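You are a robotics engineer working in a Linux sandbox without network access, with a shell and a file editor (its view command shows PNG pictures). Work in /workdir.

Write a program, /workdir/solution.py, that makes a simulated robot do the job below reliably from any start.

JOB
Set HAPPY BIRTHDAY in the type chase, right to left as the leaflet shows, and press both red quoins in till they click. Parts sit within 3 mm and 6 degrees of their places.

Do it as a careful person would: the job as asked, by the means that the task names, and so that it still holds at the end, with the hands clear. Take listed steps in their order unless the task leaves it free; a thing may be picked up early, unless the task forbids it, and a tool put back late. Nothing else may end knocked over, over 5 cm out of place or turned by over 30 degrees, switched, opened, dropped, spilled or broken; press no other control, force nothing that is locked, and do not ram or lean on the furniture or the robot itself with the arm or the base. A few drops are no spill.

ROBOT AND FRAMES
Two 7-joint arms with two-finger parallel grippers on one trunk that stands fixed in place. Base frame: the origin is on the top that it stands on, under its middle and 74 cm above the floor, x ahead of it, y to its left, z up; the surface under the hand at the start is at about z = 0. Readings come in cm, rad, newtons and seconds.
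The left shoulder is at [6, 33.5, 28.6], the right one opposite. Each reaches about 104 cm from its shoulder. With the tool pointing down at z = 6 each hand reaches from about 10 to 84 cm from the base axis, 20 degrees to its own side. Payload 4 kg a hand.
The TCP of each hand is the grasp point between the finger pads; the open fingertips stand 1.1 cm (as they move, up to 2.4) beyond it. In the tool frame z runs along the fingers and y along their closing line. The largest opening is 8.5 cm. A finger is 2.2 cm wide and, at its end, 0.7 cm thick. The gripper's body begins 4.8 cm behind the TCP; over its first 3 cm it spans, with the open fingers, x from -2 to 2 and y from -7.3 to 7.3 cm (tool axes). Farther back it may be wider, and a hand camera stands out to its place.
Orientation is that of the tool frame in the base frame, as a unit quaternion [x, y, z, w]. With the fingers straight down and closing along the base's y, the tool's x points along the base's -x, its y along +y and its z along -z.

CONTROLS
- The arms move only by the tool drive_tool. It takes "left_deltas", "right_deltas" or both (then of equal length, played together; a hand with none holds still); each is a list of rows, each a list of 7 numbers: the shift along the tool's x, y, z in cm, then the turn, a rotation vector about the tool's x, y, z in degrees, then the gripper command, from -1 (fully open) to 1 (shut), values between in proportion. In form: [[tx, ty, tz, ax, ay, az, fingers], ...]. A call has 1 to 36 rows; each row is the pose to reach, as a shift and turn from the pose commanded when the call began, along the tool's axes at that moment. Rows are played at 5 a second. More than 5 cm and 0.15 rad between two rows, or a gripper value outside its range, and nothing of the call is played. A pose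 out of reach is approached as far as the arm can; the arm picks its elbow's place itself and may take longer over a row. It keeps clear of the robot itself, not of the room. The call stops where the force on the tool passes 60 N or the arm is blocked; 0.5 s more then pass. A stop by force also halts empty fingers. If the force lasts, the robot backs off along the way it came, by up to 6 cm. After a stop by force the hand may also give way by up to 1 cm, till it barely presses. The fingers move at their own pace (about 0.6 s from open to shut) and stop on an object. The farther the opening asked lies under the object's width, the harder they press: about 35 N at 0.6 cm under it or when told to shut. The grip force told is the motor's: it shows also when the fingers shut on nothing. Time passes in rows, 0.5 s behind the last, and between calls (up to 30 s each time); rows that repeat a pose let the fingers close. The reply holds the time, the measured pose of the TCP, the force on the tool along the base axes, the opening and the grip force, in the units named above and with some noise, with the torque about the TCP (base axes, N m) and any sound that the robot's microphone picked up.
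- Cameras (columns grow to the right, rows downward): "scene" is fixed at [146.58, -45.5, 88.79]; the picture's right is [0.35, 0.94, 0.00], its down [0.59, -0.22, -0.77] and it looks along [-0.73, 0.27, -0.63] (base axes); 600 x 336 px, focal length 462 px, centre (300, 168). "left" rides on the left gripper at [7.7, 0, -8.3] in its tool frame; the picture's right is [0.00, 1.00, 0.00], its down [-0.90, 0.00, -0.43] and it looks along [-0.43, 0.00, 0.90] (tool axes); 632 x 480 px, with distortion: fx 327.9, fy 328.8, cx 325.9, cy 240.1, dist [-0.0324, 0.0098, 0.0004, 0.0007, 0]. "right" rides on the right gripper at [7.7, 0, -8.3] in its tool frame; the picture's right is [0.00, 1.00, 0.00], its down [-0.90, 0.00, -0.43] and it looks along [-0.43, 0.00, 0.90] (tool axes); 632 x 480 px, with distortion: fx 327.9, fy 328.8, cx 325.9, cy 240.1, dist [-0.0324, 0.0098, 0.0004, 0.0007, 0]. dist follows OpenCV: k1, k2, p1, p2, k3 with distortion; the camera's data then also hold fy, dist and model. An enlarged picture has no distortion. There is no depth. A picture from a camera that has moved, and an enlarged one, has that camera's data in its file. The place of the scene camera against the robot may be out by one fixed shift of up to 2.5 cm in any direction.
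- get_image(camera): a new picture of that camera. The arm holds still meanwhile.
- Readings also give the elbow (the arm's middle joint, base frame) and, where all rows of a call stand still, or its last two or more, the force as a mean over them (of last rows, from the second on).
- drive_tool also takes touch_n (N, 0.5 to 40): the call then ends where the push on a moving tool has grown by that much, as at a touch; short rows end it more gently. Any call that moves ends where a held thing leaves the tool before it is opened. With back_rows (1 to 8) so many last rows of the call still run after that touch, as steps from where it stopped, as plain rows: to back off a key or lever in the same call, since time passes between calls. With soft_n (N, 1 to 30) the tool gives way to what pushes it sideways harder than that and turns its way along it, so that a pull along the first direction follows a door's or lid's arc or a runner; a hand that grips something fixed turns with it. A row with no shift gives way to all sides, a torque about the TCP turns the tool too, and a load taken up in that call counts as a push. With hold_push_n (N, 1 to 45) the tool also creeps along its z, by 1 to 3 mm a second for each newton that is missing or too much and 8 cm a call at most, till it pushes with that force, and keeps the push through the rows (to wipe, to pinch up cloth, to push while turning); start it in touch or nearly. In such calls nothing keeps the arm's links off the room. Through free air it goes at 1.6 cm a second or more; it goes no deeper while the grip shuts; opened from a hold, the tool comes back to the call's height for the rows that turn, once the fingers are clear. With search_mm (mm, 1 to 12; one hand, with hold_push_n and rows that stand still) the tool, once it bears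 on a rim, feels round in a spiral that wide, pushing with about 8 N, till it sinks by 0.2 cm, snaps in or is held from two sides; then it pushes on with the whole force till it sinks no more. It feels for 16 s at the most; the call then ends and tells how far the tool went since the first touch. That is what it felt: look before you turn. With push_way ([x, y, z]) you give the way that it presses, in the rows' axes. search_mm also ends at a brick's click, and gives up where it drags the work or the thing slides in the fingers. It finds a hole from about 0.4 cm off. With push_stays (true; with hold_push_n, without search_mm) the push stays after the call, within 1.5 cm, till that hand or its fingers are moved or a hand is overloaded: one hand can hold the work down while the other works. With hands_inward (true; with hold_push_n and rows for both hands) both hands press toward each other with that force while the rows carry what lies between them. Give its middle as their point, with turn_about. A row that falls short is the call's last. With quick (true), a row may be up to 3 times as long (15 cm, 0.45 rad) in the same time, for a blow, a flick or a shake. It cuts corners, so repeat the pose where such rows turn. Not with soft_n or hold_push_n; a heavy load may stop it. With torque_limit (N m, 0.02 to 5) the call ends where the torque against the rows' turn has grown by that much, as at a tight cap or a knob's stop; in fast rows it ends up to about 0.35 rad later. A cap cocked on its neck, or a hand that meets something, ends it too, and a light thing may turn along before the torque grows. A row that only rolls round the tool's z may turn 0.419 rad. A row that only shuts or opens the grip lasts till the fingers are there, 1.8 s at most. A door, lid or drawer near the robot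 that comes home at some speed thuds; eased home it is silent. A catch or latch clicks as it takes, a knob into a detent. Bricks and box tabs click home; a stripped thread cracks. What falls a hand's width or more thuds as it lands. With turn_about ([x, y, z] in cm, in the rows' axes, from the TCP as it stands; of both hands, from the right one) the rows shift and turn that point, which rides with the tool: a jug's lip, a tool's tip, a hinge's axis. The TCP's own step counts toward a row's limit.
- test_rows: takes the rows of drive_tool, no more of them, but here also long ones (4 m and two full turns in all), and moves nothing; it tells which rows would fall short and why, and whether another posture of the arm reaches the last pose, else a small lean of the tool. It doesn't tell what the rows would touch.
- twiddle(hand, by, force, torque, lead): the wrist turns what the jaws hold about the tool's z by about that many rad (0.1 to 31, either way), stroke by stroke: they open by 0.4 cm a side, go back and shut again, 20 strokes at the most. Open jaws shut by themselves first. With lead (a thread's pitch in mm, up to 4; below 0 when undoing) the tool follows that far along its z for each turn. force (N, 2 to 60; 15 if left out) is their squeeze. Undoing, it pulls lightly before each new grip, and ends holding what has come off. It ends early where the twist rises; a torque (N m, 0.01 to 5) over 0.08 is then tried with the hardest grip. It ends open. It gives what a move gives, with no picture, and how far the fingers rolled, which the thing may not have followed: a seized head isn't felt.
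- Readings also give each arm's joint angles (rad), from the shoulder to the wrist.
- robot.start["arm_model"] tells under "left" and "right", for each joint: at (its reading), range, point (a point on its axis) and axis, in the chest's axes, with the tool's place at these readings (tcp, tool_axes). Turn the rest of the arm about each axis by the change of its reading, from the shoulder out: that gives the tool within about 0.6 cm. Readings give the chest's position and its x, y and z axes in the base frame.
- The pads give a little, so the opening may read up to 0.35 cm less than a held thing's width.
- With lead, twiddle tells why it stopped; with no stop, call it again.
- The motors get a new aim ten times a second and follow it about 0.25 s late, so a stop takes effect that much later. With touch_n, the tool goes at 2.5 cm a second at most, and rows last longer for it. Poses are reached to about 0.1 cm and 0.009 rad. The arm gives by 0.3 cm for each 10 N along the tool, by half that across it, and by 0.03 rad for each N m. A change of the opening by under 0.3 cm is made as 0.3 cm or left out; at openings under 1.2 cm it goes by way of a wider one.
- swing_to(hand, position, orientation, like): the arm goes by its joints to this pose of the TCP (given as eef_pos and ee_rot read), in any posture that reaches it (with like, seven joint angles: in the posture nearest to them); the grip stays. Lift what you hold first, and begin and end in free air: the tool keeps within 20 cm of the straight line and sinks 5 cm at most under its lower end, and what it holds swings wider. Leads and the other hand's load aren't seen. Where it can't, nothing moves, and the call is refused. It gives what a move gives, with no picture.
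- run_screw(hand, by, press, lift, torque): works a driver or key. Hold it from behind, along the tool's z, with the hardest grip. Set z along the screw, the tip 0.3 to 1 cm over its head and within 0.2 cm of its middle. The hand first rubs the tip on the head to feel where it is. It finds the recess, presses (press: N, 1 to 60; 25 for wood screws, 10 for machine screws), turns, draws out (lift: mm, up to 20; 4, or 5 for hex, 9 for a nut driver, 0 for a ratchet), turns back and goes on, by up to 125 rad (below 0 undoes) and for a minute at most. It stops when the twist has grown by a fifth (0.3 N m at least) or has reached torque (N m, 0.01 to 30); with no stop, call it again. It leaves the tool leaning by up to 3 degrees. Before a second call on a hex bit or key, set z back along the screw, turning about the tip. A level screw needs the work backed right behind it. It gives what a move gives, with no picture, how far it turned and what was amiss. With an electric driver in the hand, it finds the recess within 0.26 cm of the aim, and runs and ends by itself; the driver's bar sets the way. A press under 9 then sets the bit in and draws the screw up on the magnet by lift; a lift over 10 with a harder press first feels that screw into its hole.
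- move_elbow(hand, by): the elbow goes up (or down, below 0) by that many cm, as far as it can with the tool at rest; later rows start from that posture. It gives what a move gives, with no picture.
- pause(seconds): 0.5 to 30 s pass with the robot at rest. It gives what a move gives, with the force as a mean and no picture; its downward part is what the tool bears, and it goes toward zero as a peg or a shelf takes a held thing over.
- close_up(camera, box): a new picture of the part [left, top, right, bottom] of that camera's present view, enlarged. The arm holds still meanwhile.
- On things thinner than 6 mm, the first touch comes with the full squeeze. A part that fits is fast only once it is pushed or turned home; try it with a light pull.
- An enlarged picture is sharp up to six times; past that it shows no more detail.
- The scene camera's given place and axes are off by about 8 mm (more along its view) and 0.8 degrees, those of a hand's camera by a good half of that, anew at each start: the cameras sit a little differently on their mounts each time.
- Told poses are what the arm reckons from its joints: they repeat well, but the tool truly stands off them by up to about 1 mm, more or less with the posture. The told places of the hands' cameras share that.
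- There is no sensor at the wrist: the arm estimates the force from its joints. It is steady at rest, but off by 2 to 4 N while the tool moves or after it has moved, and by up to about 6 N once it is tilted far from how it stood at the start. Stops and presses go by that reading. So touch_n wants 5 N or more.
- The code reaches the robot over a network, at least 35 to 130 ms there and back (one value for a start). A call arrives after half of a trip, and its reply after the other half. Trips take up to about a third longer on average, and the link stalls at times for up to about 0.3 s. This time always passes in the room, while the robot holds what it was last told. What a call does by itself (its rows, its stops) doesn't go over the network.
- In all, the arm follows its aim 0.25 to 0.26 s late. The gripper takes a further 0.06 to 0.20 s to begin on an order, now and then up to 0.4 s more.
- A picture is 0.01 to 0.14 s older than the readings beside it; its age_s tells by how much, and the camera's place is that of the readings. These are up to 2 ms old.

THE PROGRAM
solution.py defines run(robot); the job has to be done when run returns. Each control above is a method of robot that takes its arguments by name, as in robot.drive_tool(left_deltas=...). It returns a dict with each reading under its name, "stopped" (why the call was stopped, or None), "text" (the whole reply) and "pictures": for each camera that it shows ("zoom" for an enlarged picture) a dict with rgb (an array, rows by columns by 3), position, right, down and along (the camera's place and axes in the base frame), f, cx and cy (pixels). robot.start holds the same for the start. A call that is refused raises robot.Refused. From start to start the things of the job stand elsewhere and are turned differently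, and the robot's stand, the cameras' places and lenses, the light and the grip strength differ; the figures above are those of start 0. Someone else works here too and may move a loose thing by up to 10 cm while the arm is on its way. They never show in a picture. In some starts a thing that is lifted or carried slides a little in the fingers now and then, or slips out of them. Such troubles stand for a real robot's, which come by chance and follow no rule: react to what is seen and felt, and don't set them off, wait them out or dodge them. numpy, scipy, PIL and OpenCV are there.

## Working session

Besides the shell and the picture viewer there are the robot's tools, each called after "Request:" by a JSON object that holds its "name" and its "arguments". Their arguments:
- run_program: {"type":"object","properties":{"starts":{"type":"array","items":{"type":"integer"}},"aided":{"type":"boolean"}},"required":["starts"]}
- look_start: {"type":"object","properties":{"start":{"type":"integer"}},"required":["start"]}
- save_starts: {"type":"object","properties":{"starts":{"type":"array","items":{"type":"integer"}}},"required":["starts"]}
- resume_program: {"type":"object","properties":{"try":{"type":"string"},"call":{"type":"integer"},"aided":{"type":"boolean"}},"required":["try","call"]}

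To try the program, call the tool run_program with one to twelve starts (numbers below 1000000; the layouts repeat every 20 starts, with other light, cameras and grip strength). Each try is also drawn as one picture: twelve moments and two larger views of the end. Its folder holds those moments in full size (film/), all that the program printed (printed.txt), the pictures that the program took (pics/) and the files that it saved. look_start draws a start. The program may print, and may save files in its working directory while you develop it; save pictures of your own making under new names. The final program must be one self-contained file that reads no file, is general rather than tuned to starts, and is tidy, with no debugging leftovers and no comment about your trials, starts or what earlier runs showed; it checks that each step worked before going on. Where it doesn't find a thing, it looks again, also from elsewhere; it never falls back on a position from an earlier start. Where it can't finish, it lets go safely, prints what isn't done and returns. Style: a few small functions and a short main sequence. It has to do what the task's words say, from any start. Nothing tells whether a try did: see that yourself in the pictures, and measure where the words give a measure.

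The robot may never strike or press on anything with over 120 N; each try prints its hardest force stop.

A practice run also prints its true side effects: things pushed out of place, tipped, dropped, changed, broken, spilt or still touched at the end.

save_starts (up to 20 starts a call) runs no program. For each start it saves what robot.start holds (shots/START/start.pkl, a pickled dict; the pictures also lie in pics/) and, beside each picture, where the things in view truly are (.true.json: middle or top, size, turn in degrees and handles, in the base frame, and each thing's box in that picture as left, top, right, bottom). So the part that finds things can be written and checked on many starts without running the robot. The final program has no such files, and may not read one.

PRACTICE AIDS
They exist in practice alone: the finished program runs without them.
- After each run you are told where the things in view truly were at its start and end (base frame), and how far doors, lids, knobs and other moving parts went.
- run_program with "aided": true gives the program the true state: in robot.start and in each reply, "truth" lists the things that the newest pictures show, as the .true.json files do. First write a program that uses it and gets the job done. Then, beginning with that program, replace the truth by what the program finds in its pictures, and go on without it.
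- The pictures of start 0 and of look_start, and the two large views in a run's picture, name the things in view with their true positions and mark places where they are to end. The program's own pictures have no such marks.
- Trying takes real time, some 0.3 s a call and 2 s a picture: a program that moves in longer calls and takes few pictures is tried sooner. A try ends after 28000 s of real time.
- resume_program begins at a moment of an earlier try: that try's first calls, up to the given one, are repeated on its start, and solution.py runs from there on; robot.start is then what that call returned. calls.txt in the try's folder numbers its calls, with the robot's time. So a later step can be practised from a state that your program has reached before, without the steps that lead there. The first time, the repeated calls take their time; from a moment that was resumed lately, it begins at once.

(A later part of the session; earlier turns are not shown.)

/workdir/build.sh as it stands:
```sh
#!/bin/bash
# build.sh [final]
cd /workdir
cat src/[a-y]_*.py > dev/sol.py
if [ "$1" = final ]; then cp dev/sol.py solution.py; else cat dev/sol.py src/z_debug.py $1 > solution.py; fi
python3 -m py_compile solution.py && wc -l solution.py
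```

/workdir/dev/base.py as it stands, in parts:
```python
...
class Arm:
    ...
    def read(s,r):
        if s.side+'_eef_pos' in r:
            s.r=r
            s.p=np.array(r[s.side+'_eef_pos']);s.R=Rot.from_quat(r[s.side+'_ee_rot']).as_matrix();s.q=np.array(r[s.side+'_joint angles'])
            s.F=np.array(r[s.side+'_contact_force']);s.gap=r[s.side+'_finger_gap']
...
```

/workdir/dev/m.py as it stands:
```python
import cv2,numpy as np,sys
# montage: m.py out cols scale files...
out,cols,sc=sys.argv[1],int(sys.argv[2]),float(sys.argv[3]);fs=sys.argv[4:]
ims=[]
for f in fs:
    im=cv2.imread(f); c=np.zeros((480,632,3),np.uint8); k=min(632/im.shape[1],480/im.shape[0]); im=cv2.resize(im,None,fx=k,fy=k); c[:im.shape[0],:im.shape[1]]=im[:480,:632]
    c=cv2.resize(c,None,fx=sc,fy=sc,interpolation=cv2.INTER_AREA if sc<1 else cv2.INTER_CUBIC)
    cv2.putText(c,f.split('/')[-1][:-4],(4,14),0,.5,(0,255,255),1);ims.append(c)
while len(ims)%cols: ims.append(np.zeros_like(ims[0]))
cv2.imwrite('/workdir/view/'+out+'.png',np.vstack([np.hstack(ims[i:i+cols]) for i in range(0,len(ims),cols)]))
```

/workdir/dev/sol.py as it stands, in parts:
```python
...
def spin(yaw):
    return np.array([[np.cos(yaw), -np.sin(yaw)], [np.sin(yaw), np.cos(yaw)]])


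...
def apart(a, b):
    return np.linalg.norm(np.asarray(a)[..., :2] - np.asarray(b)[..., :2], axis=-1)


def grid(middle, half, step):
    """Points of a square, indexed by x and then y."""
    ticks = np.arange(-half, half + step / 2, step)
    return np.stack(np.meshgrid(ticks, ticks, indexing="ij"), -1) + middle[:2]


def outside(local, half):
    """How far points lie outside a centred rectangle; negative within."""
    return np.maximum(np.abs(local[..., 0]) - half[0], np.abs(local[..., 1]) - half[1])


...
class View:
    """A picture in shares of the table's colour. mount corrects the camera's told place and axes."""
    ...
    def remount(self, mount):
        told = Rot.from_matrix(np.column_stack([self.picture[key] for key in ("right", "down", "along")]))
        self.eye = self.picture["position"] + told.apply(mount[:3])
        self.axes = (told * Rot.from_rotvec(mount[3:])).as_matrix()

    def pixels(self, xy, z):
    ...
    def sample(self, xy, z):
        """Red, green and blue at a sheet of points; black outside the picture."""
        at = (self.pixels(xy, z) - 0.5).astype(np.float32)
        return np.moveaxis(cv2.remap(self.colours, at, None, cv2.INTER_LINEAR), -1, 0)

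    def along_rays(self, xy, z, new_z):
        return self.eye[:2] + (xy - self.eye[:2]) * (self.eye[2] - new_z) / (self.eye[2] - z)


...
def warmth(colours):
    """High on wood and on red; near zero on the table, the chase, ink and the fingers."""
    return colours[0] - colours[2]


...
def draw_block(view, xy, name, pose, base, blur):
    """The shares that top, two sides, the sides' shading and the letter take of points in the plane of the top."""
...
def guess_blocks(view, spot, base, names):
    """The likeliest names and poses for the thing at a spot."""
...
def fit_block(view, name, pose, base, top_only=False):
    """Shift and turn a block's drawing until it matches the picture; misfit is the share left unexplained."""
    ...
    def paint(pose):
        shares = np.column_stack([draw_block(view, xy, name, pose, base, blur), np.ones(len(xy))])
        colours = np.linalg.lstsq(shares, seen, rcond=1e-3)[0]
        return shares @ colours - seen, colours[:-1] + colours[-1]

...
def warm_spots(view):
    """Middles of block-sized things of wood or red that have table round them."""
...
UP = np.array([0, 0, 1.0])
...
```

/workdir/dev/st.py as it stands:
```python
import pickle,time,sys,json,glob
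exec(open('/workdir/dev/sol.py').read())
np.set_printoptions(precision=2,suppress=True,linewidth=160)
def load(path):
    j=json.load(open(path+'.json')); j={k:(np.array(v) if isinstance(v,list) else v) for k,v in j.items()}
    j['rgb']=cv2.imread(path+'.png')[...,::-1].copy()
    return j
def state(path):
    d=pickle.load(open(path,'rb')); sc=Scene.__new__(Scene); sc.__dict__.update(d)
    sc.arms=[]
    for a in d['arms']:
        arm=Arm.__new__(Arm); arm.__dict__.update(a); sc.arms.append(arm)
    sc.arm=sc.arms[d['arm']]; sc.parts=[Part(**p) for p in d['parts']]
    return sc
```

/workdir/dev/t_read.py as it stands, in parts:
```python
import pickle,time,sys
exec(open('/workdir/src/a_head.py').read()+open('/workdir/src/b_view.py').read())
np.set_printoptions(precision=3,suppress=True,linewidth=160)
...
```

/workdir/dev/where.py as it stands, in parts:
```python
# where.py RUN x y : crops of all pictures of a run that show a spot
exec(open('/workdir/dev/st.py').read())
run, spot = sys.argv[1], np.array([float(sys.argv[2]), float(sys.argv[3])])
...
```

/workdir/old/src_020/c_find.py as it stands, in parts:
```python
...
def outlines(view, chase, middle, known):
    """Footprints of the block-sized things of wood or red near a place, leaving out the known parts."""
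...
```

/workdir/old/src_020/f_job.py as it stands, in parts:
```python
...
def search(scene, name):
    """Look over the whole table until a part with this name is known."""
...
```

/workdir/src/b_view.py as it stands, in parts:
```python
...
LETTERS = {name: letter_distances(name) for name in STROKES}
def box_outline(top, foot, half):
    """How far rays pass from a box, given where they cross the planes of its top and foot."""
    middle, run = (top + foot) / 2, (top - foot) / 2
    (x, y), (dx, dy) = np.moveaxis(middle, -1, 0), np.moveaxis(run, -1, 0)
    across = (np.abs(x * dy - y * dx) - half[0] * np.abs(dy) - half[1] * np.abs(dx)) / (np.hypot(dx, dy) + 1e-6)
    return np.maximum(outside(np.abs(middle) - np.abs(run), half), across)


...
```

```bash
cd /workdir && cat > dev/t6.py <<'EOF'
exec(open('/workdir/dev/st.py').read().replace("/dev/sol.py').read())","/dev/sol.py').read().replace('    misfit = 2 * fit.cost','    global LAST; LAST=(paint(fit.x)[1],2 * fit.cost / (len(seen) * seen.var() + 1e-9))\\n    misfit = 2 * fit.cost'))"))
run='023_start104'; spot=np.array([16.1,27.3])
for a,b in ((128,132),(249,250),(254,255),(258,259),(263,264),(267,268),(272,273),(316,317),(350,351),(401,402)):
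    v=View(load(f'runs/{run}/pics/{a}_left'),np.zeros(6)); z=View(load(f'runs/{run}/pics/{b}_zoom'),np.zeros(6),v.white)
    t=fit_block(z,'I',np.r_[spot,np.radians(161)],0)
    t=fit_block(z,'I',t.pose,0)
    print(a,v.eye,'true',t.misfit,t.pose,LAST)
EOF
python3 dev/t6.py; python3 dev/m.py a 3 0.66 runs/023_start104/pics/{250,255,317}_zoom.png
```

```text
128 [34.66 11.64 27.09] true 0.3638606725269834 [16.37 27.23  2.83] (array([ 0.48,  0.38,  0.42, -0.08,  0.09]), np.float64(0.3638606725269834))
249 [16.39 27.69 27.08] true 1.0 [15.97 27.23  2.81] (array([0.12, 0.07, 0.07, 0.07, 0.51]), np.float64(0.6462238615302693))
254 [27.16 23.56 10.92] true 1.0 [16.35 27.35  2.86] (array([ 0.36,  0.85,  0.09, -0.96,  0.38]), np.float64(0.5228172352499216))
258 [16.18 27.53 27.05] true 0.02687515804852976 [16.12 27.13  2.81] (array([0.41, 0.  , 0.  , 0.  , 0.02]), np.float64(0.02687515804852976))
263 [27.17 23.63 10.9 ] true 1.0 [16.33 27.36  2.81] (array([ 0.33,  0.79,  0.07, -0.9 ,  0.36]), np.float64(0.49863770409427977))
267 [22.05 32.2  27.02] true 0.025870375515954745 [16.27 27.17  2.8 ] (array([ 0.39,  0.25,  0.23, -0.03,  0.01]), np.float64(0.025870375515954745))
272 [27.76 23.34 10.87] true 1.0 [16.37 27.35  2.81] (array([ 0.35,  0.87,  0.08, -0.98,  0.38]), np.float64(0.5023224599277853))
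316 [23.73 18.57 10.91] true 1.0 [16.41 27.28  2.98] (array([ 0.35,  0.55,  0.57, -0.57,  0.37]), np.float64(0.4968261714590954))
350 [23.78 18.6  10.88] true 1.0 [16.36 27.33  3.04] (array([ 0.37,  0.57,  0.58, -0.54,  0.37]), np.float64(0.5064555393840281))
401 [28.36 26.5  10.9 ] true 1.0 [16.35 27.36  2.88] (array([ 0.36,  0.77,  0.5 , -0.82,  0.39]), np.float64(0.4970482125241267))
```

View /workdir/view/a.png

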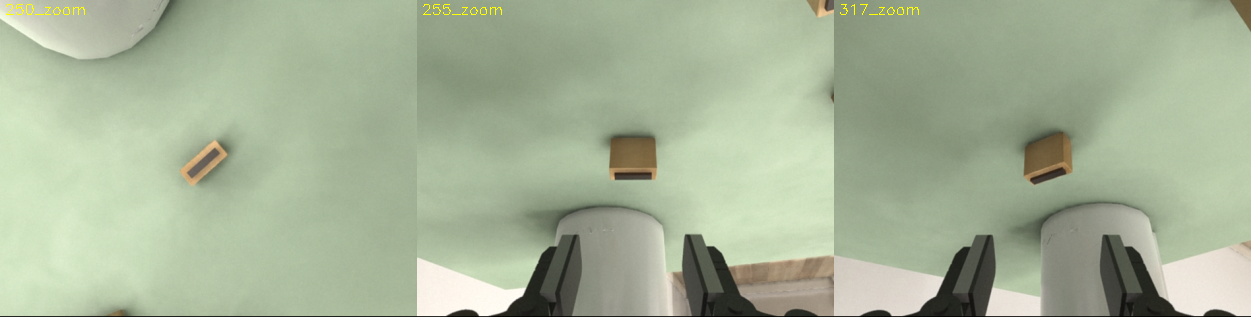

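```bash
cd /workdir && cat >> dev/t6.py <<'EOF'
print()
for a,b in ((254,255),(316,317),(401,402)):
    v=View(load(f'runs/{run}/pics/{a}_left'),np.zeros(6)); z=View(load(f'runs/{run}/pics/{b}_zoom'),np.zeros(6),v.white)
    sp=[q for q in warm_spots(v) if apart(q,spot)<3][0]
    res=[]
    for d in grid(np.zeros(2),0.9,0.3).reshape(-1,2):
        t=fit_block(z,'I',np.r_[spot+d,np.radians(161)],0); res.append((LAST[1],t.misfit,t.pose,LAST[0]))
    print(sp,min(res,key=lambda r:r[0]))
    print([(n,p) for n,p in guess_blocks(z,sp,0,['I'])])
EOF
python3 dev/t6.py | tail -7
```

```text
[15.86 27.76] (np.float64(0.4699277111188998), 1.0, array([16.43, 27.39,  2.75]), array([ 0.39,  0.87,  0.07, -1.01,  0.37]))
[('I', array([15.86, 27.44,  1.83])), ('I', array([15.86, 27.44,  4.97])), ('I', array([16.02, 27.6 ,  0.52])), ('I', array([16.02, 27.6 ,  3.67])), ('I', array([15.86, 27.44,  2.88]))]
[16.21 28.05] (np.float64(0.3428246627998459), 1.0, array([16.55, 27.48,  3.17]), array([ 0.33,  0.4 ,  0.43, -0.46,  0.36]))
[('I', array([16.05, 27.57,  0.  ])), ('I', array([16.05, 27.57,  3.14])), ('I', array([15.89, 27.57,  1.31])), ('I', array([15.89, 27.57,  4.45])), ('I', array([16.05, 27.57,  2.36]))]
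[15.86 27.75] (np.float64(0.4535345535171479), 1.0, array([16.38, 27.35,  2.98]), array([ 0.38,  0.88,  0.64, -1.  ,  0.39]))
[('I', array([15.86, 27.43,  2.09])), ('I', array([15.86, 27.43,  5.24])), ('I', array([15.86, 27.43,  2.88])), ('I', array([15.86, 27.43,  6.02])), ('I', array([16.02, 27.59,  1.05]))]
```

```bash
cd /workdir && cat > dev/t7.py <<'EOF'
exec(open('/workdir/dev/st.py').read())
run='023_start104'; spot=np.array([16.1,27.3])
rows=[]
for a,b in ((254,255),(316,317),(128,132)):
    v=View(load(f'runs/{run}/pics/{a}_left'),np.zeros(6)); z=View(load(f'runs/{run}/pics/{b}_zoom'),np.zeros(6),v.white)
    xy=grid(z.along_rays(spot,1.05,2.1),3.2,0.02)
    c=z.sample(xy,2.1)
    rgb=np.moveaxis(c,0,-1)*z.white
    w=np.repeat((warmth(c)*400)[...,None],3,-1)
    d=draw_block(z,xy,'I',np.r_[spot,np.radians(161)],0,0.05)@[1,.8,.8,-.2,.15]
    rows.append(np.hstack([rgb[...,::-1],w,np.repeat(d[...,None]*200,3,-1)]).clip(0,255))
cv2.imwrite('view/a.png',np.vstack(rows).astype(np.uint8))
EOF
python3 dev/t7.py
```

```text
(no output)
```

View /workdir/view/a.png

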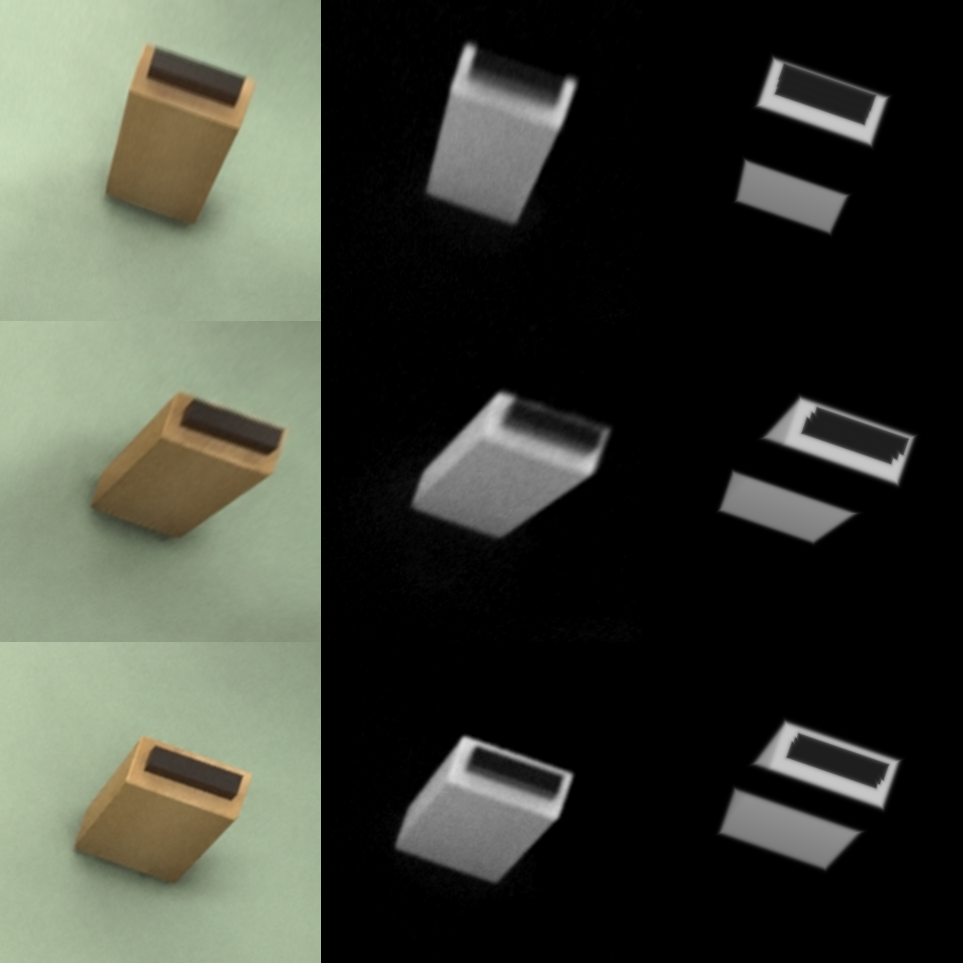

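```bash
cd /workdir && python3 - <<'EOF'
import re
p='src/b_view.py'; s=open(p).read()
s=s.replace("return np.maximum(outside(np.abs(middle) - np.abs(run), half), across)","return np.maximum((np.abs(middle) - np.abs(run) - half).max(-1), across)")
open(p,'w').write(s)
EOF
./build.sh
cat > dev/t6.py <<'EOF'
exec(open('/workdir/dev/st.py').read())
run='023_start104'; spot=np.array([16.1,27.3])
for a,b in ((128,132),(249,250),(254,255),(258,259),(263,264),(267,268),(272,273),(316,317),(350,351),(401,402)):
    v=View(load(f'runs/{run}/pics/{a}_left'),np.zeros(6)); z=View(load(f'runs/{run}/pics/{b}_zoom'),np.zeros(6),v.white)
    sp=[q for q in warm_spots(v) if apart(q,spot)<3][0]
    g=guess_blocks(z,sp,0,LETTERS)
    f=[fit_block(z,n,p,0) for n,p in g]
    print(a,sp,[(p.name,round(float(p.misfit),2),round(np.degrees(p.pose[2]))) for p in f],min(f,key=lambda p:p.misfit).pose)
EOF
python3 dev/t6.py; cat dev/t_read.py | head -40
```

```text
1274 solution.py
128 [16.44 27.42] [('I', 0.04, 161), ('I', 0.04, 341), ('P', 0.28, 136), ('E', 1.0, 148), ('B', 0.29, 152)] [16.36 27.23  2.81]
249 [16.44 27.24] [('I', 0.03, 161), ('I', 0.03, 341), ('P', 0.48, 339), ('P', 0.5, 159), ('R', 0.51, 340)] [16.3  27.14  2.8 ]
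254 [15.86 27.76] [('I', 0.06, 161), ('I', 0.06, 341), ('P', 0.19, 156), ('E', 0.22, 162), ('B', 0.21, 162)] [15.83 27.53  2.81]
258 [16.3  27.41] [('I', 0.03, 161), ('I', 0.03, 341), ('P', 0.49, 159), ('P', 0.49, 339), ('R', 0.51, 160)] [16.12 27.13  2.81]
263 [15.92 27.88] [('I', 0.06, 161), ('I', 0.06, 341), ('E', 0.23, 162), ('P', 0.21, 155), ('T', 0.25, 160)] [15.82 27.54  2.81]
267 [16.5 27.4] [('I', 0.03, 161), ('I', 0.03, 341), ('P', 0.45, 158), ('E', 0.47, 161), ('R', 0.48, 155)] [16.26 27.17  5.95]
272 [15.84 27.92] [('I', 0.05, 161), ('I', 0.05, 341), ('E', 0.22, 163), ('P', 0.2, 155), ('B', 0.21, 163)] [15.84 27.53  2.81]
316 [16.21 28.05] [('I', 0.06, 162), ('I', 0.06, 342), ('E', 0.26, 184), ('P', 0.23, 133), ('I', 0.15, 148)] [15.97 27.65  2.83]
350 [16.08 27.9 ] [('I', 0.06, 162), ('I', 0.06, 342), ('E', 0.26, 184), ('P', 0.23, 132), ('E', 0.29, 133)] [15.97 27.66  2.83]
401 [15.86 27.75] [('I', 0.06, 163), ('I', 0.06, 343), ('P', 0.23, 117), ('E', 0.24, 170), ('E', 0.3, 139)] [15.81 27.47  2.84]
import pickle,time,sys
exec(open('/workdir/src/a_head.py').read()+open('/workdir/src/b_view.py').read())
np.set_printoptions(precision=3,suppress=True,linewidth=160)
m,w,g=pickle.load(open('/workdir/dev/cal0.pkl','rb'));m=m[:6]
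L=pickle.load(open('/workdir/dev/blocks0.pkl','rb'))
T=[('H',53.6,-17.4,104),('A',60.6,-16,124),('P',64,5,53),('P',50.2,5.9,-25),('Y',77.7,8.6,82),('B',79.6,-13.1,-168),('I',35.6,-16.1,114),('R',92.4,-6.4,-128),('T',41.2,-23.3,-17),('H',57,10.3,-163),('D',17.3,-1,-176),('A',41.9,-3.1,-6),('Y',29.2,8.4,34),('E',72.3,-11.9,2),('N',26.3,-12.2,-1)]
for k,(n,x,y,a) in enumerate(T):
    v=View(L[2*k]['pic'],m)
    for vv in(v,View(L[2*k+1]['pic'],m,v.white)):
        t=time.time();spot=np.array([x+.3,y-.2])
        F=sorted([fit_block(vv,nn,p,0) for nn,p in guess_blocks(vv,spot,0,LETTERS)],key=lambda p:p.misfit)
        p=F[0];print(n,p.name,p.pose[:2]-[x,y],round(np.degrees(wrap(p.pose[2]-np.radians(a))),1),[(f.name,round(f.misfit,3)) for f in F],round(float(vv.scale(spot))),round(time.time()-t,2))
```

```bash
cd /workdir && grep -h -A0 "ROLLED" runs/02[012]_*/log.txt /dev/null -H | cut -c1-250; cat dev/sides.py; grep -n "ROLLED" -A22 runs/021_start10/log.txt | grep -v "drive\|read_block" | cut -c1-170 | head -40
```

```text
runs/021_start10/log.txt:[ 176  252.6   167] ROLLED 0 None[  39.5    -5.5  -142.55]b0.0m1.00 [('red quoin', [38.4, -6.3, 1.0], 37.0, 90)]
--
runs/021_start10/log.txt:[ 467  677.2   454] ROLLED 0 None[  37.    -10.5  -142.51]b0.0m1.00 [('red quoin', [35.9, -11.3, 1.0], -143.0, 180)]
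--
runs/021_start10/log.txt:[ 495  739.6   488] ROLLED 1 None[  34.5   -13.   -142.51]b0.0m1.00 [('red quoin', [33.3, -13.9, 1.0], 37.0, 90)]
--
runs/021_start15/log.txt:[ 195  286.4   191] ROLLED 0 None[ 39.5  -13.   153.81]b0.0m1.00 [('red quoin', [38.3, -12.5, 1.0], -26.0, 90)]
--
runs/021_start15/log.txt:[ 453  641.8   433] ROLLED 0 None[ 39.5  -15.5  -77.95]b0.0m1.00 [('red quoin', [39.8, -16.8, 1.0], -78.0, 0)]
--
runs/021_start15/log.txt:[ 481  706.6   469] ROLLED 1 None[ 37.   -15.5  -77.95]b0.0m1.00 [('red quoin', [37.3, -16.8, 1.0], -78.0, 90)]
--
runs/021_start18/log.txt:[ 192  269.1   180] ROLLED 0 None[ 57.   -18.   -83.82]b0.0m1.00 [('red quoin', [57.1, -19.3, 1.0], -84.0, 90)]
--
runs/021_start18/log.txt:[ 433  602.3   409] ROLLED 0 None[ 57.   -20.5  -61.17]b0.0m1.00 [('red quoin', [57.7, -21.6, 1.0], 119.0, 180)]
--
runs/021_start18/log.txt:[ 456  651.9   437] ROLLED 1 None[ 59.5  -20.5  -61.17]b0.0m1.00 [('red quoin', [60.7, -21.4, 1.0], -58.0, 90)]
--
runs/021_start7/log.txt:[ 199  297.9   198] ROLLED 0 None[ 59.5  -18.    -1.63]b0.0m1.00 [('red quoin', [61.0, -17.9, 1.0], -1.0, 90)]
--
runs/022_start10/log.txt:[ 178  252.2   170] ROLLED 0 quoin[  38.53   -6.19 -143.69]b0.0m0.03 [('red quoin', [38.4, -6.3, 1.0], 37.0, 90)]
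--
runs/022_start10/log.txt:[ 204  300.4   197] ROLLED 1 quoin[  38.62  -11.18 -142.83]b0.0m0.01 []
--
runs/022_start18/log.txt:[ 339  543.2   350] ROLLED 0 quoin[ 57.14 -19.14 -83.95]b0.0m0.04 [('red quoin', [57.2, -19.3, 1.0], -84.0, 90)]
exec(open('/workdir/dev/st.py').read())
import re,os,ast
def sequences(run):
    pics=sorted((int(os.path.basename(p).split('_')[0]),p[:-4]) for p in glob.glob(run+'/pics/*.png'))
    pics=[p for n,p in pics if n>0]
    lines=open(run+'/log.txt').read().split('\n')
    calls=[l.split()[-1] for l in open(run+'/calls.txt')]
    shots=[i+1 for i,c in enumerate(calls) if c in('get_image','close_up')]
    bycall=dict(zip(shots,pics))
    st=sorted(glob.glob(run+'/state*.pkl'))[0]
    seen=set(); cur=None
    for l in lines:
        m=re.match(r'\[ *(\d+).*< stray_at None\[([^\]]*)\]b0.0m1.00 .*',l)
        if m:
            pose=np.array(m[2].split(),float); h=re.search(re.escape(m[2])+r'\]b0.0m1.00\[([^\]]*)\]',l); t=ast.literal_eval(l.split(' TRUE ')[1])
            cur=(pose,np.array(h[1].split(),float)/2,t,[])
        m=re.match(r'\[ *(\d+).*< wood_on_side',l)
        if m and cur and int(m[1]) in bycall:
            cur[3].append(bycall[int(m[1])])
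            if len(cur[3])==4 and cur[2]:
                key=(cur[2][0][0],cur[2][0][1][2],round(cur[2][0][2]/30),cur[2][0][3])
                if key not in seen: seen.add(key); yield st,*cur
ims=[]
for run in sorted(glob.glob('/workdir/runs/020*')):
    for st,pose,half,t,pics in sequences(run):
        sc=state(st); out=[]; row=[]
        for pic in pics:
            side=pic.split('_')[-1]
            view=View(load(pic),[a for a in sc.arms if a.side==side][0].mount)
            d=view.eye[:2]-pose[:2]; k=round((np.arctan2(d[1],d[0])-np.radians(pose[2]))/(np.pi/2))
            way=np.radians(pose[2])+k*np.pi/2
            o, wide = np.roll(half, k)
            across, z = np.meshgrid(np.linspace(-0.6, 0.6, 25) * wide, np.linspace(0.45, 1.5, 22))
            xy = to_world(np.r_[pose[:2], way], np.stack([np.full_like(across, o-0.1), across], -1))
            r,g,b=ndimage.gaussian_filter(view.sample(xy,z),(0,1,1))
            out.append(f'{np.percentile(r,10):.2f}/{np.percentile(r-b,10):.2f}/{np.percentile(r,10)/np.percentile(r,90):.2f}')
            c=view.pixels(pose[:2],1.0).astype(int); im=view.picture['rgb'][c[1]-30:c[1]+30,c[0]-30:c[0]+30,::-1]
            row.append(cv2.resize(im,(120,120)))
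        print(len(ims),run[-7:],t[0],*out); ims.append(np.hstack(row))
while len(ims)%3: ims.append(0*ims[0])
cv2.imwrite('/workdir/view/a.png',np.vstack([np.hstack([np.pad(x,((2,2),(8,8),(0,0))) for x in ims[i:i+3]]) for i in range(0,len(ims),3)]))
212:[ 176  252.6   167] ROLLED 0 None[  39.5    -5.5  -142.55]b0.0m1.00 [('red quoin', [38.4, -6.3, 1.0], 37.0, 90)]
213-[ 176  252.6   167] > aim_camera  [38.59 -6.17 -2.49] 22
214-[ 177  256.8   169]     swing l [35.53 -8.51 13.52] err [-0.03  0.04 -0.02] q [1.21 0.72 0.01 1.49 0.47 1.11 1.04] gap 8.53 F [1.3 0.4 0.3]
215-[ 178  256.8   169] > aim_camera  [38.59 -6.17 -2.49] 22
216-[ 179  260.6   171]     swing l [40.93 -9.23 13.52] err [-0.    0.06 -0.01] q [ 0.89  1.1   0.02  0.68 -0.    1.81  0.04] gap 8.53 F [ 2.3 -1.2 -0.8]
217-[ 180  260.6   171] > aim_camera  [38.59 -6.17 -2.49] 22
218-[ 181  264.3   173]     swing l [41.65 -3.83 13.52] err [ 0.06  0.01 -0.  ] q [ 0.56  0.75  0.01  1.43 -0.46  1.18 -0.98] gap 8.48 F [ 0.3 -1.4 -1.9]
219-[ 182  264.3   173] > aim_camera  [38.59 -6.17 -2.49] 22
220-[ 183  270.5   176]     swing l [36.25 -3.11 13.52] err [-0.01 -0.06  0.04] q [ 0.89  0.39  0.04  2.15 -0.28  0.15 -2.81] gap 8.48 F [ 0.9  0.  -0.6]
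221-[ 184  270.5   176] > bring  quoin
222-[ 184  270.5   176] TROUBLE no way was found to take the part [36.24 -3.17 13.56]
223-[ 185  270.5   177] QUOIN 0 clicked False []
224-[ 185  270.5   177] > bring  B
225-[ 186  275.9   179]     swing l [ 67.47 -11.02   7.93] err [-0.05 -0.07 -0.03] q [ 0.82  1.19  0.02  0.7   0.53  1.12 -1.42] gap 8.53 F [-0.1 -0.8  0.8]
227-[ 187  277.3   180] < hover_over (G(left tw90 ln30 sh-0.60 pl0.6 fetch) B[ 67.6  -10.97 113.2 ]b0.0m0.10) 
230-[ 190  277.3   182] > take  G(left tw90 ln30 sh-0.60 pl0.6 fetch) B[ 67.59 -11.05 112.43]b0.0m0.05
--
574:[ 467  677.2   454] ROLLED 0 None[  37.    -10.5  -142.51]b0.0m1.00 [('red quoin', [35.9, -11.3, 1.0], -143.0, 180)]
575-[ 467  677.2   454] > aim_camera  [ 36.14 -11.27  -2.49] 22
576-[ 468  681.3   456]     swing l [ 33.09 -13.62  13.52] err [ 0.02  0.05 -0.04] q [1.28 0.81 0.01 1.31 0.44 1.22 1.02] gap 8.53 F [ 0.4  0.3 -0.4]
577-[ 469  681.3   456] > aim_camera  [ 36.14 -11.27  -2.49] 22
578-[ 470  686.7   459]     swing l [38. 28. 44.] err [ 0.   -0.01  0.01] q [0.23 0.03 0.08 1.41 0.   1.71 2.59] gap 8.53 F [ 1.  -2.5 -2.1]
579-[ 471  697.2   463]     swing r [ 38.49 -14.33  13.52] err [-0.02 -0.02  0.02] q [ 0.19  0.52  0.    1.91 -0.49  0.98 -0.78] gap 3.44 F [1.  2.7 0.5]
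581-[ 473  698.3   464] > aim_camera  [ 36.14 -11.27  -2.49] 22
582-[ 474  701.5   466]     swing r [39.2  -8.93 13.52] err [ 0.01  0.03 -0.05] q [ 0.63  0.75 -0.01  1.43  0.01  1.41  0.02] gap 8.53 F [-1.9  1.9 -1.9]
583-[ 475  701.5   466] > aim_camera  [ 36.14 -11.27  -2.49] 22
584-[ 476  704.6   467]     swing r [33.8  -8.22 13.52] err [0.02 0.01 0.01] q [1.06 0.5  0.   1.94 0.51 0.95 0.81] gap 8.53 F [-2.2  0.5 -1.7]
585-[ 478  710.6   470]     swing r [ 38. -28.  44.] err [-0.02 -0.07 -0.01] q [ 0.24  0.03  0.1   1.41 -0.    1.71  2.59] gap 8.53 F [-1.3  1.9 -1.6]
586-[ 479  716.2   473]     swing l [ 35.   -12.15   7.53] err [ 0.01 -0.05  0.01] q [ 1.27  0.9  -0.    1.37  0.55  1.13  0.91] gap 8.53 F [0.  0.5 0.8]
588-[ 480  717.4   473] < hover_over (G(left tw180 ln-30 sh-0.70 pl1.2 fetch) None[  36.14  -11.27 -142.51]b-0.4m1.00) 
589-[ 480  717.4   473] > take  G(left tw180 ln-30 sh-0.70 pl1.2 fetch) None[  36.14  -11.27 -142.51]b-0.4m1.00
595-[ 485  723.4   476] > put_down 
596-[ 486  726.6   479]     swing l [27.63 -4.36 13.23] err [-0.01  0.02 -0.04] q [ 0.88  0.81 -0.04  1.34 -0.18  1.46  1.69] gap 2.4 F [ 0.9 -0.5 -0.4]
--
606:[ 495  739.6   488] ROLLED 1 None[  34.5   -13.   -142.51]b0.0m1.00 [('red quoin', [33.3, -13.9, 1.0], 37.0, 90)]
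607-[ 495  739.6   488] > aim_camera  [ 33.46 -13.78  -2.49] 22
608-[ 496  743.6   490]     swing l [ 30.4  -16.12  13.52] err [-0.01  0.01  0.04] q [ 1.33  0.84 -0.01  1.23  0.42  1.29  0.99] gap 8.53 F [ 1.2 -0.1 -0.1]
609-[ 497  743.6   491] > aim_camera  [ 33.46 -13.78  -2.49] 22
610-[ 498  749.1   493]     swing l [38. 28. 44.] err [0.   0.   0.03] q [ 0.22  0.03  0.08  1.4  -0.    1.71  2.59] gap 8.53 F [ 1.  -1.6 -1.3]
611-[ 499  759.3   497]     swing r [ 35.8  -16.83  13.52] err [-0.02  0.03  0.05] q [ 0.16  0.47  0.03  2.01 -0.5   0.96 -0.7 ] gap 8.53 F [1.9 1.4 1.1]
```

```bash
cd /workdir && cat > dev/qsets.py <<'EOF'
# collect side-view sets of rolled quoins -> dev/qsets.pkl
exec(open('/workdir/dev/st.py').read())
import re,os,ast
sets=[]
for run in sorted(glob.glob('/workdir/runs/02[012]*')):
    lines=open(run+'/log.txt').read().split('\n')
    if not any('ROLLED' in l for l in lines): continue
    pics=sorted((int(os.path.basename(p).split('_')[0]),p[:-4]) for p in glob.glob(run+'/pics/*.png'))
    pics=[p for n,p in pics if n>0]
    calls=[l.split()[-1] for l in open(run+'/calls.txt')]
    shots=[i+1 for i,c in enumerate(calls) if c in('get_image','close_up')]
    bycall=dict(zip(shots,pics))
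    for i,l in enumerate(lines):
        if 'ROLLED' not in l: continue
        m=re.search(r'aim_camera +\[([^\]]*)\]',lines[i+1]); pose=np.array(m[1].split(),float)
        n0=int(l[1:5]); ps=[]
        for c in shots:
            if c>n0 and len(ps)<4 and 'scene' not in bycall[c]:
                p=load(bycall[c])
                if abs(apart(p['position'],pose)-16)<6 and 12<p['position'][2]<22 and 'zoom' not in bycall[c]: ps.append(bycall[c])
                else: break
        sets.append((run[-11:],l[l.index('[(') if '[(' in l else -2:],pose,ps))
        print(sets[-1][:3],len(ps))
pickle.dump(sets,open('dev/qsets.pkl','wb'))
rows=[]
for _,_,pose,ps in sets:
    row=[]
    for p in ps:
        v=View(load(p),np.zeros(6)); c=v.pixels(pose[:2],1.0).astype(int)
        row.append(cv2.resize(v.picture['rgb'][c[1]-38:c[1]+38,c[0]-38:c[0]+38,::-1],(152,152),interpolation=cv2.INTER_CUBIC))
    while len(row)<4: row.append(np.zeros((152,152,3),np.uint8))
    rows.append(np.hstack(row))
if len(rows)%2: rows.append(0*rows[0])
cv2.imwrite('view/a.png',np.vstack([np.hstack([rows[i],np.zeros((152,20,3),np.uint8),rows[i+1]]) for i in range(0,len(rows),2)]))
EOF
python3 dev/qsets.py
```

```text
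('021_start10', "[('red quoin', [38.4, -6.3, 1.0], 37.0, 90)]", array([38.59, -6.17, -2.49])) 4
('021_start10', "[('red quoin', [35.9, -11.3, 1.0], -143.0, 180)]", array([ 36.14, -11.27,  -2.49])) 4
('021_start10', "[('red quoin', [33.3, -13.9, 1.0], 37.0, 90)]", array([ 33.46, -13.78,  -2.49])) 4
('021_start15', "[('red quoin', [38.3, -12.5, 1.0], -26.0, 90)]", array([ 38.49, -12.49,  -3.6 ])) 4
('021_start15', "[('red quoin', [39.8, -16.8, 1.0], -78.0, 0)]", array([ 39.91, -16.69,  -1.36])) 4
('021_start15', "[('red quoin', [37.3, -16.8, 1.0], -78.0, 90)]", array([ 37.47, -16.88,  -1.36])) 4
('021_start18', "[('red quoin', [57.1, -19.3, 1.0], -84.0, 90)]", array([ 57.15, -19.13,  -1.46])) 4
('021_start18', "[('red quoin', [57.7, -21.6, 1.0], 119.0, 180)]", array([ 57.72, -21.3 ,  -1.07])) 3
('021_start18', "[('red quoin', [60.7, -21.4, 1.0], -58.0, 90)]", array([ 60.61, -21.29,  -1.07])) 3
('/021_start7', "[('red quoin', [61.0, -17.9, 1.0], -1.0, 90)]", array([ 60.81, -18.13,  -0.03])) 4
('022_start10', "[('red quoin', [38.4, -6.3, 1.0], 37.0, 90)]", array([38.53, -6.19, -2.49])) 4
('022_start10', '[]', array([ 38.62, -11.18,  -2.49])) 4
('022_start18', "[('red quoin', [57.2, -19.3, 1.0], -84.0, 90)]", array([ 57.14, -19.14,  -1.46])) 2Traceback (most recent call last):
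  File "/workdir/dev/qsets.py", line 30, in <module>
    row.append(cv2.resize(v.picture['rgb'][c[1]-38:c[1]+38,c[0]-38:c[0]+38,::-1],(152,152),interpolation=cv2.INTER_CUBIC))
               ~~~~~~~~~~^^^^^^^^^^^^^^^^^^^^^^^^^^^^^^^^^^^^^^^^^^^^^^^^^^^^^^^^^^^^^^^^^^^^^^^^^^^^^^^^^^^^^^^^^^^^^^^^
cv2.error: OpenCV(4.12.0) /io/opencv/modules/imgproc/src/resize.cpp:4208: error: (-215:Assertion failed) !ssize.empty() in function 'resize'
```

View /workdir/view/a.png

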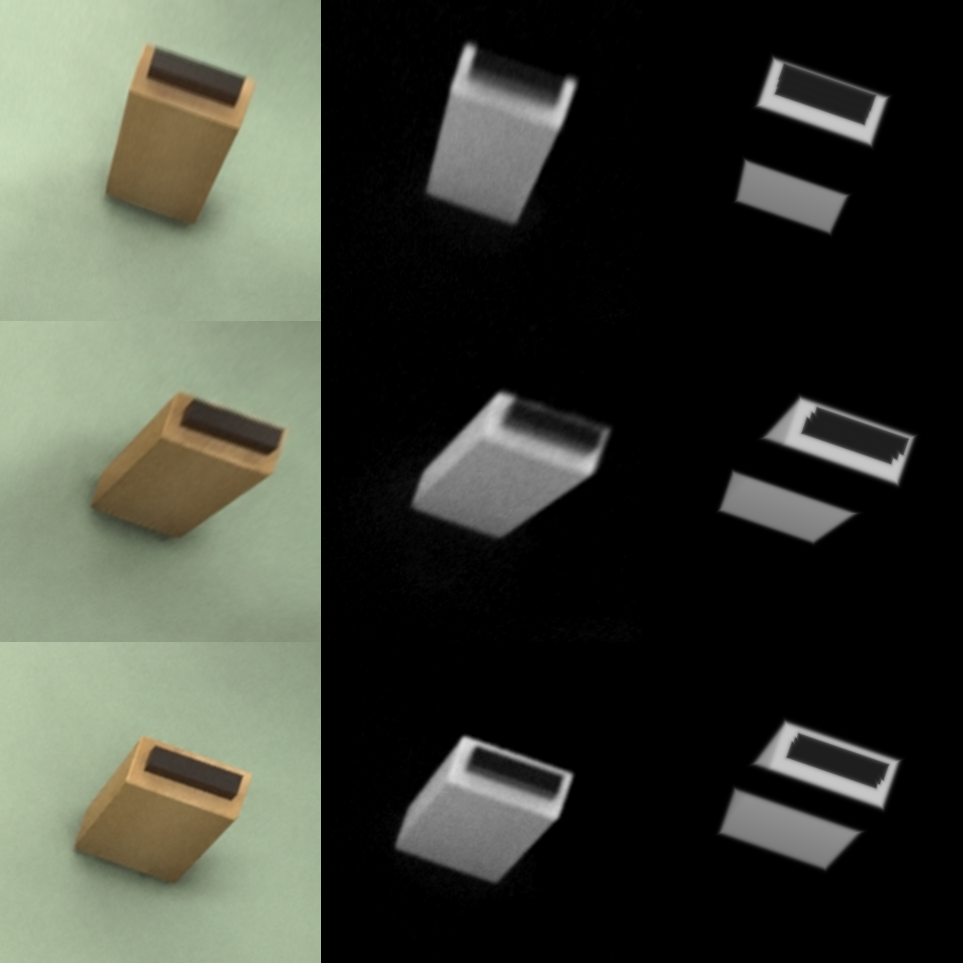

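```bash
cd /workdir && sed -i "s/if abs(apart(p\['position'\],pose)-16)<6 and/if apart(View(p,np.zeros(6)).pixels(pose[:2],1.0),[320,240])<90 and abs(apart(p['position'],pose)-16)<6 and/" dev/qsets.py && python3 dev/qsets.py
```

```text
('021_start10', "[('red quoin', [38.4, -6.3, 1.0], 37.0, 90)]", array([38.59, -6.17, -2.49])) 4
('021_start10', "[('red quoin', [35.9, -11.3, 1.0], -143.0, 180)]", array([ 36.14, -11.27,  -2.49])) 4
('021_start10', "[('red quoin', [33.3, -13.9, 1.0], 37.0, 90)]", array([ 33.46, -13.78,  -2.49])) 4
('021_start15', "[('red quoin', [38.3, -12.5, 1.0], -26.0, 90)]", array([ 38.49, -12.49,  -3.6 ])) 4
('021_start15', "[('red quoin', [39.8, -16.8, 1.0], -78.0, 0)]", array([ 39.91, -16.69,  -1.36])) 4
('021_start15', "[('red quoin', [37.3, -16.8, 1.0], -78.0, 90)]", array([ 37.47, -16.88,  -1.36])) 4
('021_start18', "[('red quoin', [57.1, -19.3, 1.0], -84.0, 90)]", array([ 57.15, -19.13,  -1.46])) 4
('021_start18', "[('red quoin', [57.7, -21.6, 1.0], 119.0, 180)]", array([ 57.72, -21.3 ,  -1.07])) 3
('021_start18', "[('red quoin', [60.7, -21.4, 1.0], -58.0, 90)]", array([ 60.61, -21.29,  -1.07])) 3
('/021_start7', "[('red quoin', [61.0, -17.9, 1.0], -1.0, 90)]", array([ 60.81, -18.13,  -0.03])) 3
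('022_start10', "[('red quoin', [38.4, -6.3, 1.0], 37.0, 90)]", array([38.53, -6.19, -2.49])) 4
('022_start10', '[]', array([ 38.62, -11.18,  -2.49])) 4
('022_start18', "[('red quoin', [57.2, -19.3, 1.0], -84.0, 90)]", array([ 57.14, -19.14,  -1.46])) 2
```

View /workdir/view/a.png

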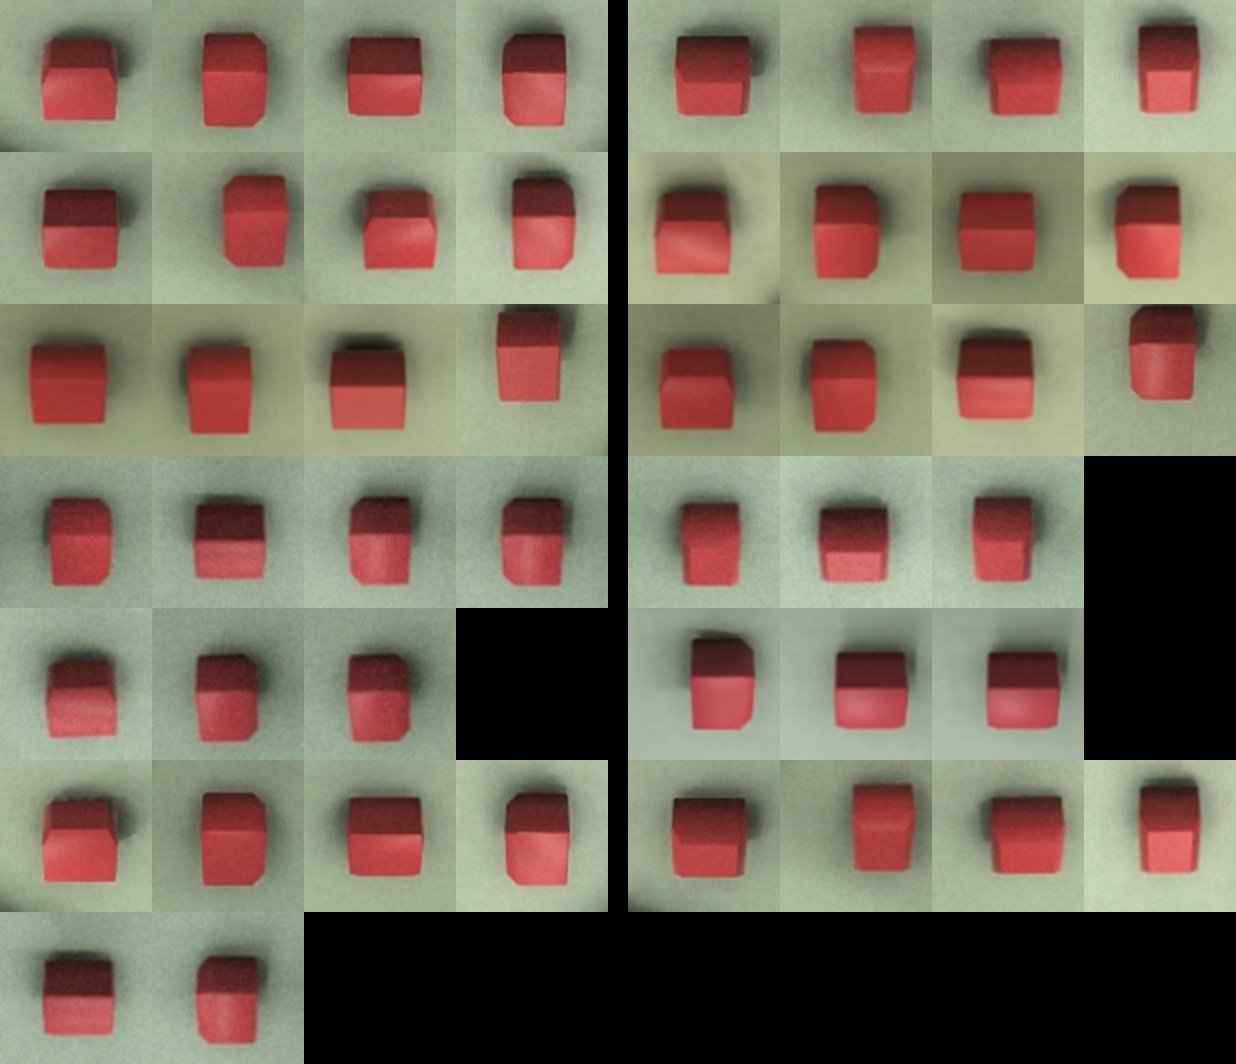

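```bash
cd /workdir && cat > dev/t8.py <<'EOF'
exec(open('/workdir/dev/st.py').read())
import re
def mounts(run):
    out={}
    side=None
    for l in open(f'/workdir/runs/{run}/log.txt'):
        m=re.search(r'> calibrate +(\w+)',l)
        if m: side=m[1]
        m=re.search(r'< calibrate None \[[^\]]*\] \[([^\]]*)\] \[([^\]]*)\]',l)
        if m: out[side]=np.r_[np.array(m[1].split(),float),np.radians(np.array(m[2].split(),float))]
    return out
def corners(inset=0.3,high=0.4):
    return np.array([(x*(1-i),y*(1.2-i),z) for x in(-1,1) for y in(-1,1) for i,z in((0,1),(0,high-1),(inset,-1))])
WAYS=spin(np.radians(range(0,360,10)))[0]
def attitude(views,pose,k=0.7,C=corners(),thr=1.5):
    xy=grid(pose,3.2,0.04); outlines=[]
    for v in views:
        r,g,b=v.sample(xy,1.0)
        m=ndimage.binary_opening(r>thr*g,iterations=3)
        outlines.append((xy[m]@WAYS).max(0))
    def misses(p,turn):
        c=(Rot.from_euler('z',p[2])*turn).apply(C); c+=[p[0],p[1],-c[:,2].min()]
        e=np.array([(v.along_rays(c[:,:2],c[:,2:],1.0)@WAYS).max(0) for v in views])-outlines
        e-=k*e@np.linalg.pinv(WAYS)@WAYS
        return (e-e.mean()).ravel()
    res={}
    for turn in Rot.create_group('O'):
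        f=least_squares(misses,pose,args=(turn,),max_nfev=6)
        top=(Rot.from_euler('z',f.x[2]-pose[2])*turn).apply(UP).round().astype(int); end=abs(turn.apply([0,1,0])[2])>.5
        key=(*top.tolist(),'E' if end else '')
        res[key]=min(res.get(key,9),np.sqrt(np.mean(f.fun**2)))
    return sorted(res.items(),key=lambda r:r[1])
if __name__=='__main__':
  for run,t,pose,ps in pickle.load(open('dev/qsets.pkl','rb')):
    M=mounts(run.strip('/')); views=[View(load(p),M[p.split('_')[-1]]) for p in ps]
    t0=time.time()
    for vs in (views,views[:2]):
        print(run,t[-12:],len(vs),[(k,round(float(v),3)) for k,v in attitude(vs,pose)[:3]],round(time.time()-t0,1))
EOF
python3 dev/t8.py
```

```text
021_start10 , 37.0, 90)] 4 [((-1, 0, 0, ''), 0.039), ((0, 0, 1, ''), 0.073), ((1, 0, 0, ''), 0.078)] 0.1
021_start10 , 37.0, 90)] 2 [((-1, 0, 0, ''), 0.039), ((0, 0, 1, ''), 0.071), ((0, 0, -1, ''), 0.08)] 0.1
021_start10 143.0, 180)] 4 [((0, 0, -1, ''), 0.058), ((0, 0, 1, ''), 0.067), ((-1, 0, 0, ''), 0.07)] 0.1
021_start10 143.0, 180)] 2 [((0, 0, -1, ''), 0.061), ((0, 0, 1, ''), 0.063), ((-1, 0, 0, ''), 0.07)] 0.1
021_start10 , 37.0, 90)] 4 [((1, 0, 0, ''), 0.05), ((0, 0, 1, ''), 0.07), ((-1, 0, 0, ''), 0.076)] 0.1
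021_start10 , 37.0, 90)] 2 [((1, 0, 0, ''), 0.05), ((0, 0, 1, ''), 0.063), ((-1, 0, 0, ''), 0.069)] 0.1
021_start15  -26.0, 90)] 4 [((-1, 0, 0, ''), 0.05), ((0, 0, -1, ''), 0.073), ((0, 0, 1, ''), 0.08)] 0.1
021_start15  -26.0, 90)] 2 [((-1, 0, 0, ''), 0.051), ((0, 0, -1, ''), 0.076), ((0, 0, 1, ''), 0.08)] 0.1
021_start15 , -78.0, 0)] 4 [((0, 0, 1, ''), 0.047), ((1, 0, 0, ''), 0.068), ((-1, 0, 0, ''), 0.069)] 0.1
021_start15 , -78.0, 0)] 2 [((0, 0, 1, ''), 0.045), ((0, 0, -1, ''), 0.057), ((1, 0, 0, ''), 0.066)] 0.1
021_start15  -78.0, 90)] 4 [((-1, 0, 0, ''), 0.048), ((0, 0, -1, ''), 0.071), ((1, 0, 0, ''), 0.076)] 0.1
021_start15  -78.0, 90)] 2 [((-1, 0, 0, ''), 0.047), ((0, 0, -1, ''), 0.069), ((0, 0, 1, ''), 0.072)] 0.2
021_start18  -84.0, 90)] 4 [((-1, 0, 0, ''), 0.057), ((0, 0, -1, ''), 0.069), ((0, 0, 1, ''), 0.084)] 0.1
021_start18  -84.0, 90)] 2 [((-1, 0, 0, ''), 0.051), ((0, 0, -1, ''), 0.066), ((1, 0, 0, ''), 0.077)] 0.1
021_start18 119.0, 180)] 3 [((0, 0, -1, ''), 0.047), ((1, 0, 0, ''), 0.078), ((-1, 0, 0, ''), 0.079)] 0.1
021_start18 119.0, 180)] 2 [((0, 0, -1, ''), 0.045), ((0, 0, 1, ''), 0.071), ((-1, 0, 0, ''), 0.072)] 0.1
021_start18  -58.0, 90)] 3 [((1, 0, 0, ''), 0.063), ((0, 0, -1, ''), 0.079), ((0, 0, 1, ''), 0.085)] 0.1
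021_start18  -58.0, 90)] 2 [((1, 0, 0, ''), 0.062), ((0, 0, -1, ''), 0.082), ((0, 0, 1, ''), 0.087)] 0.1
/021_start7 , -1.0, 90)] 3 [((-1, 0, 0, ''), 0.042), ((0, 0, -1, ''), 0.06), ((1, 0, 0, ''), 0.067)] 0.1
/021_start7 , -1.0, 90)] 2 [((-1, 0, 0, ''), 0.042), ((0, 0, -1, ''), 0.065), ((0, 0, 1, ''), 0.074)] 0.1
022_start10 , 37.0, 90)] 4 [((-1, 0, 0, ''), 0.043), ((0, 0, 1, ''), 0.073), ((1, 0, 0, ''), 0.079)] 0.1
022_start10 , 37.0, 90)] 2 [((-1, 0, 0, ''), 0.046), ((0, 0, 1, ''), 0.075), ((0, 0, -1, ''), 0.078)] 0.1
022_start10 [] 4 [((0, 0, -1, ''), 0.057), ((0, 0, 1, ''), 0.07), ((-1, 0, 0, ''), 0.071)] 0.1
022_start10 [] 2 [((0, 0, -1, ''), 0.056), ((0, 0, 1, ''), 0.061), ((-1, 0, 0, ''), 0.071)] 0.1
022_start18  -84.0, 90)] 2 [((-1, 0, 0, ''), 0.05), ((0, 0, -1, ''), 0.062), ((0, 0, 1, ''), 0.072)] 0.1
022_start18  -84.0, 90)] 2 [((-1, 0, 0, ''), 0.05), ((0, 0, -1, ''), 0.062), ((0, 0, 1, ''), 0.072)] 0.1
```

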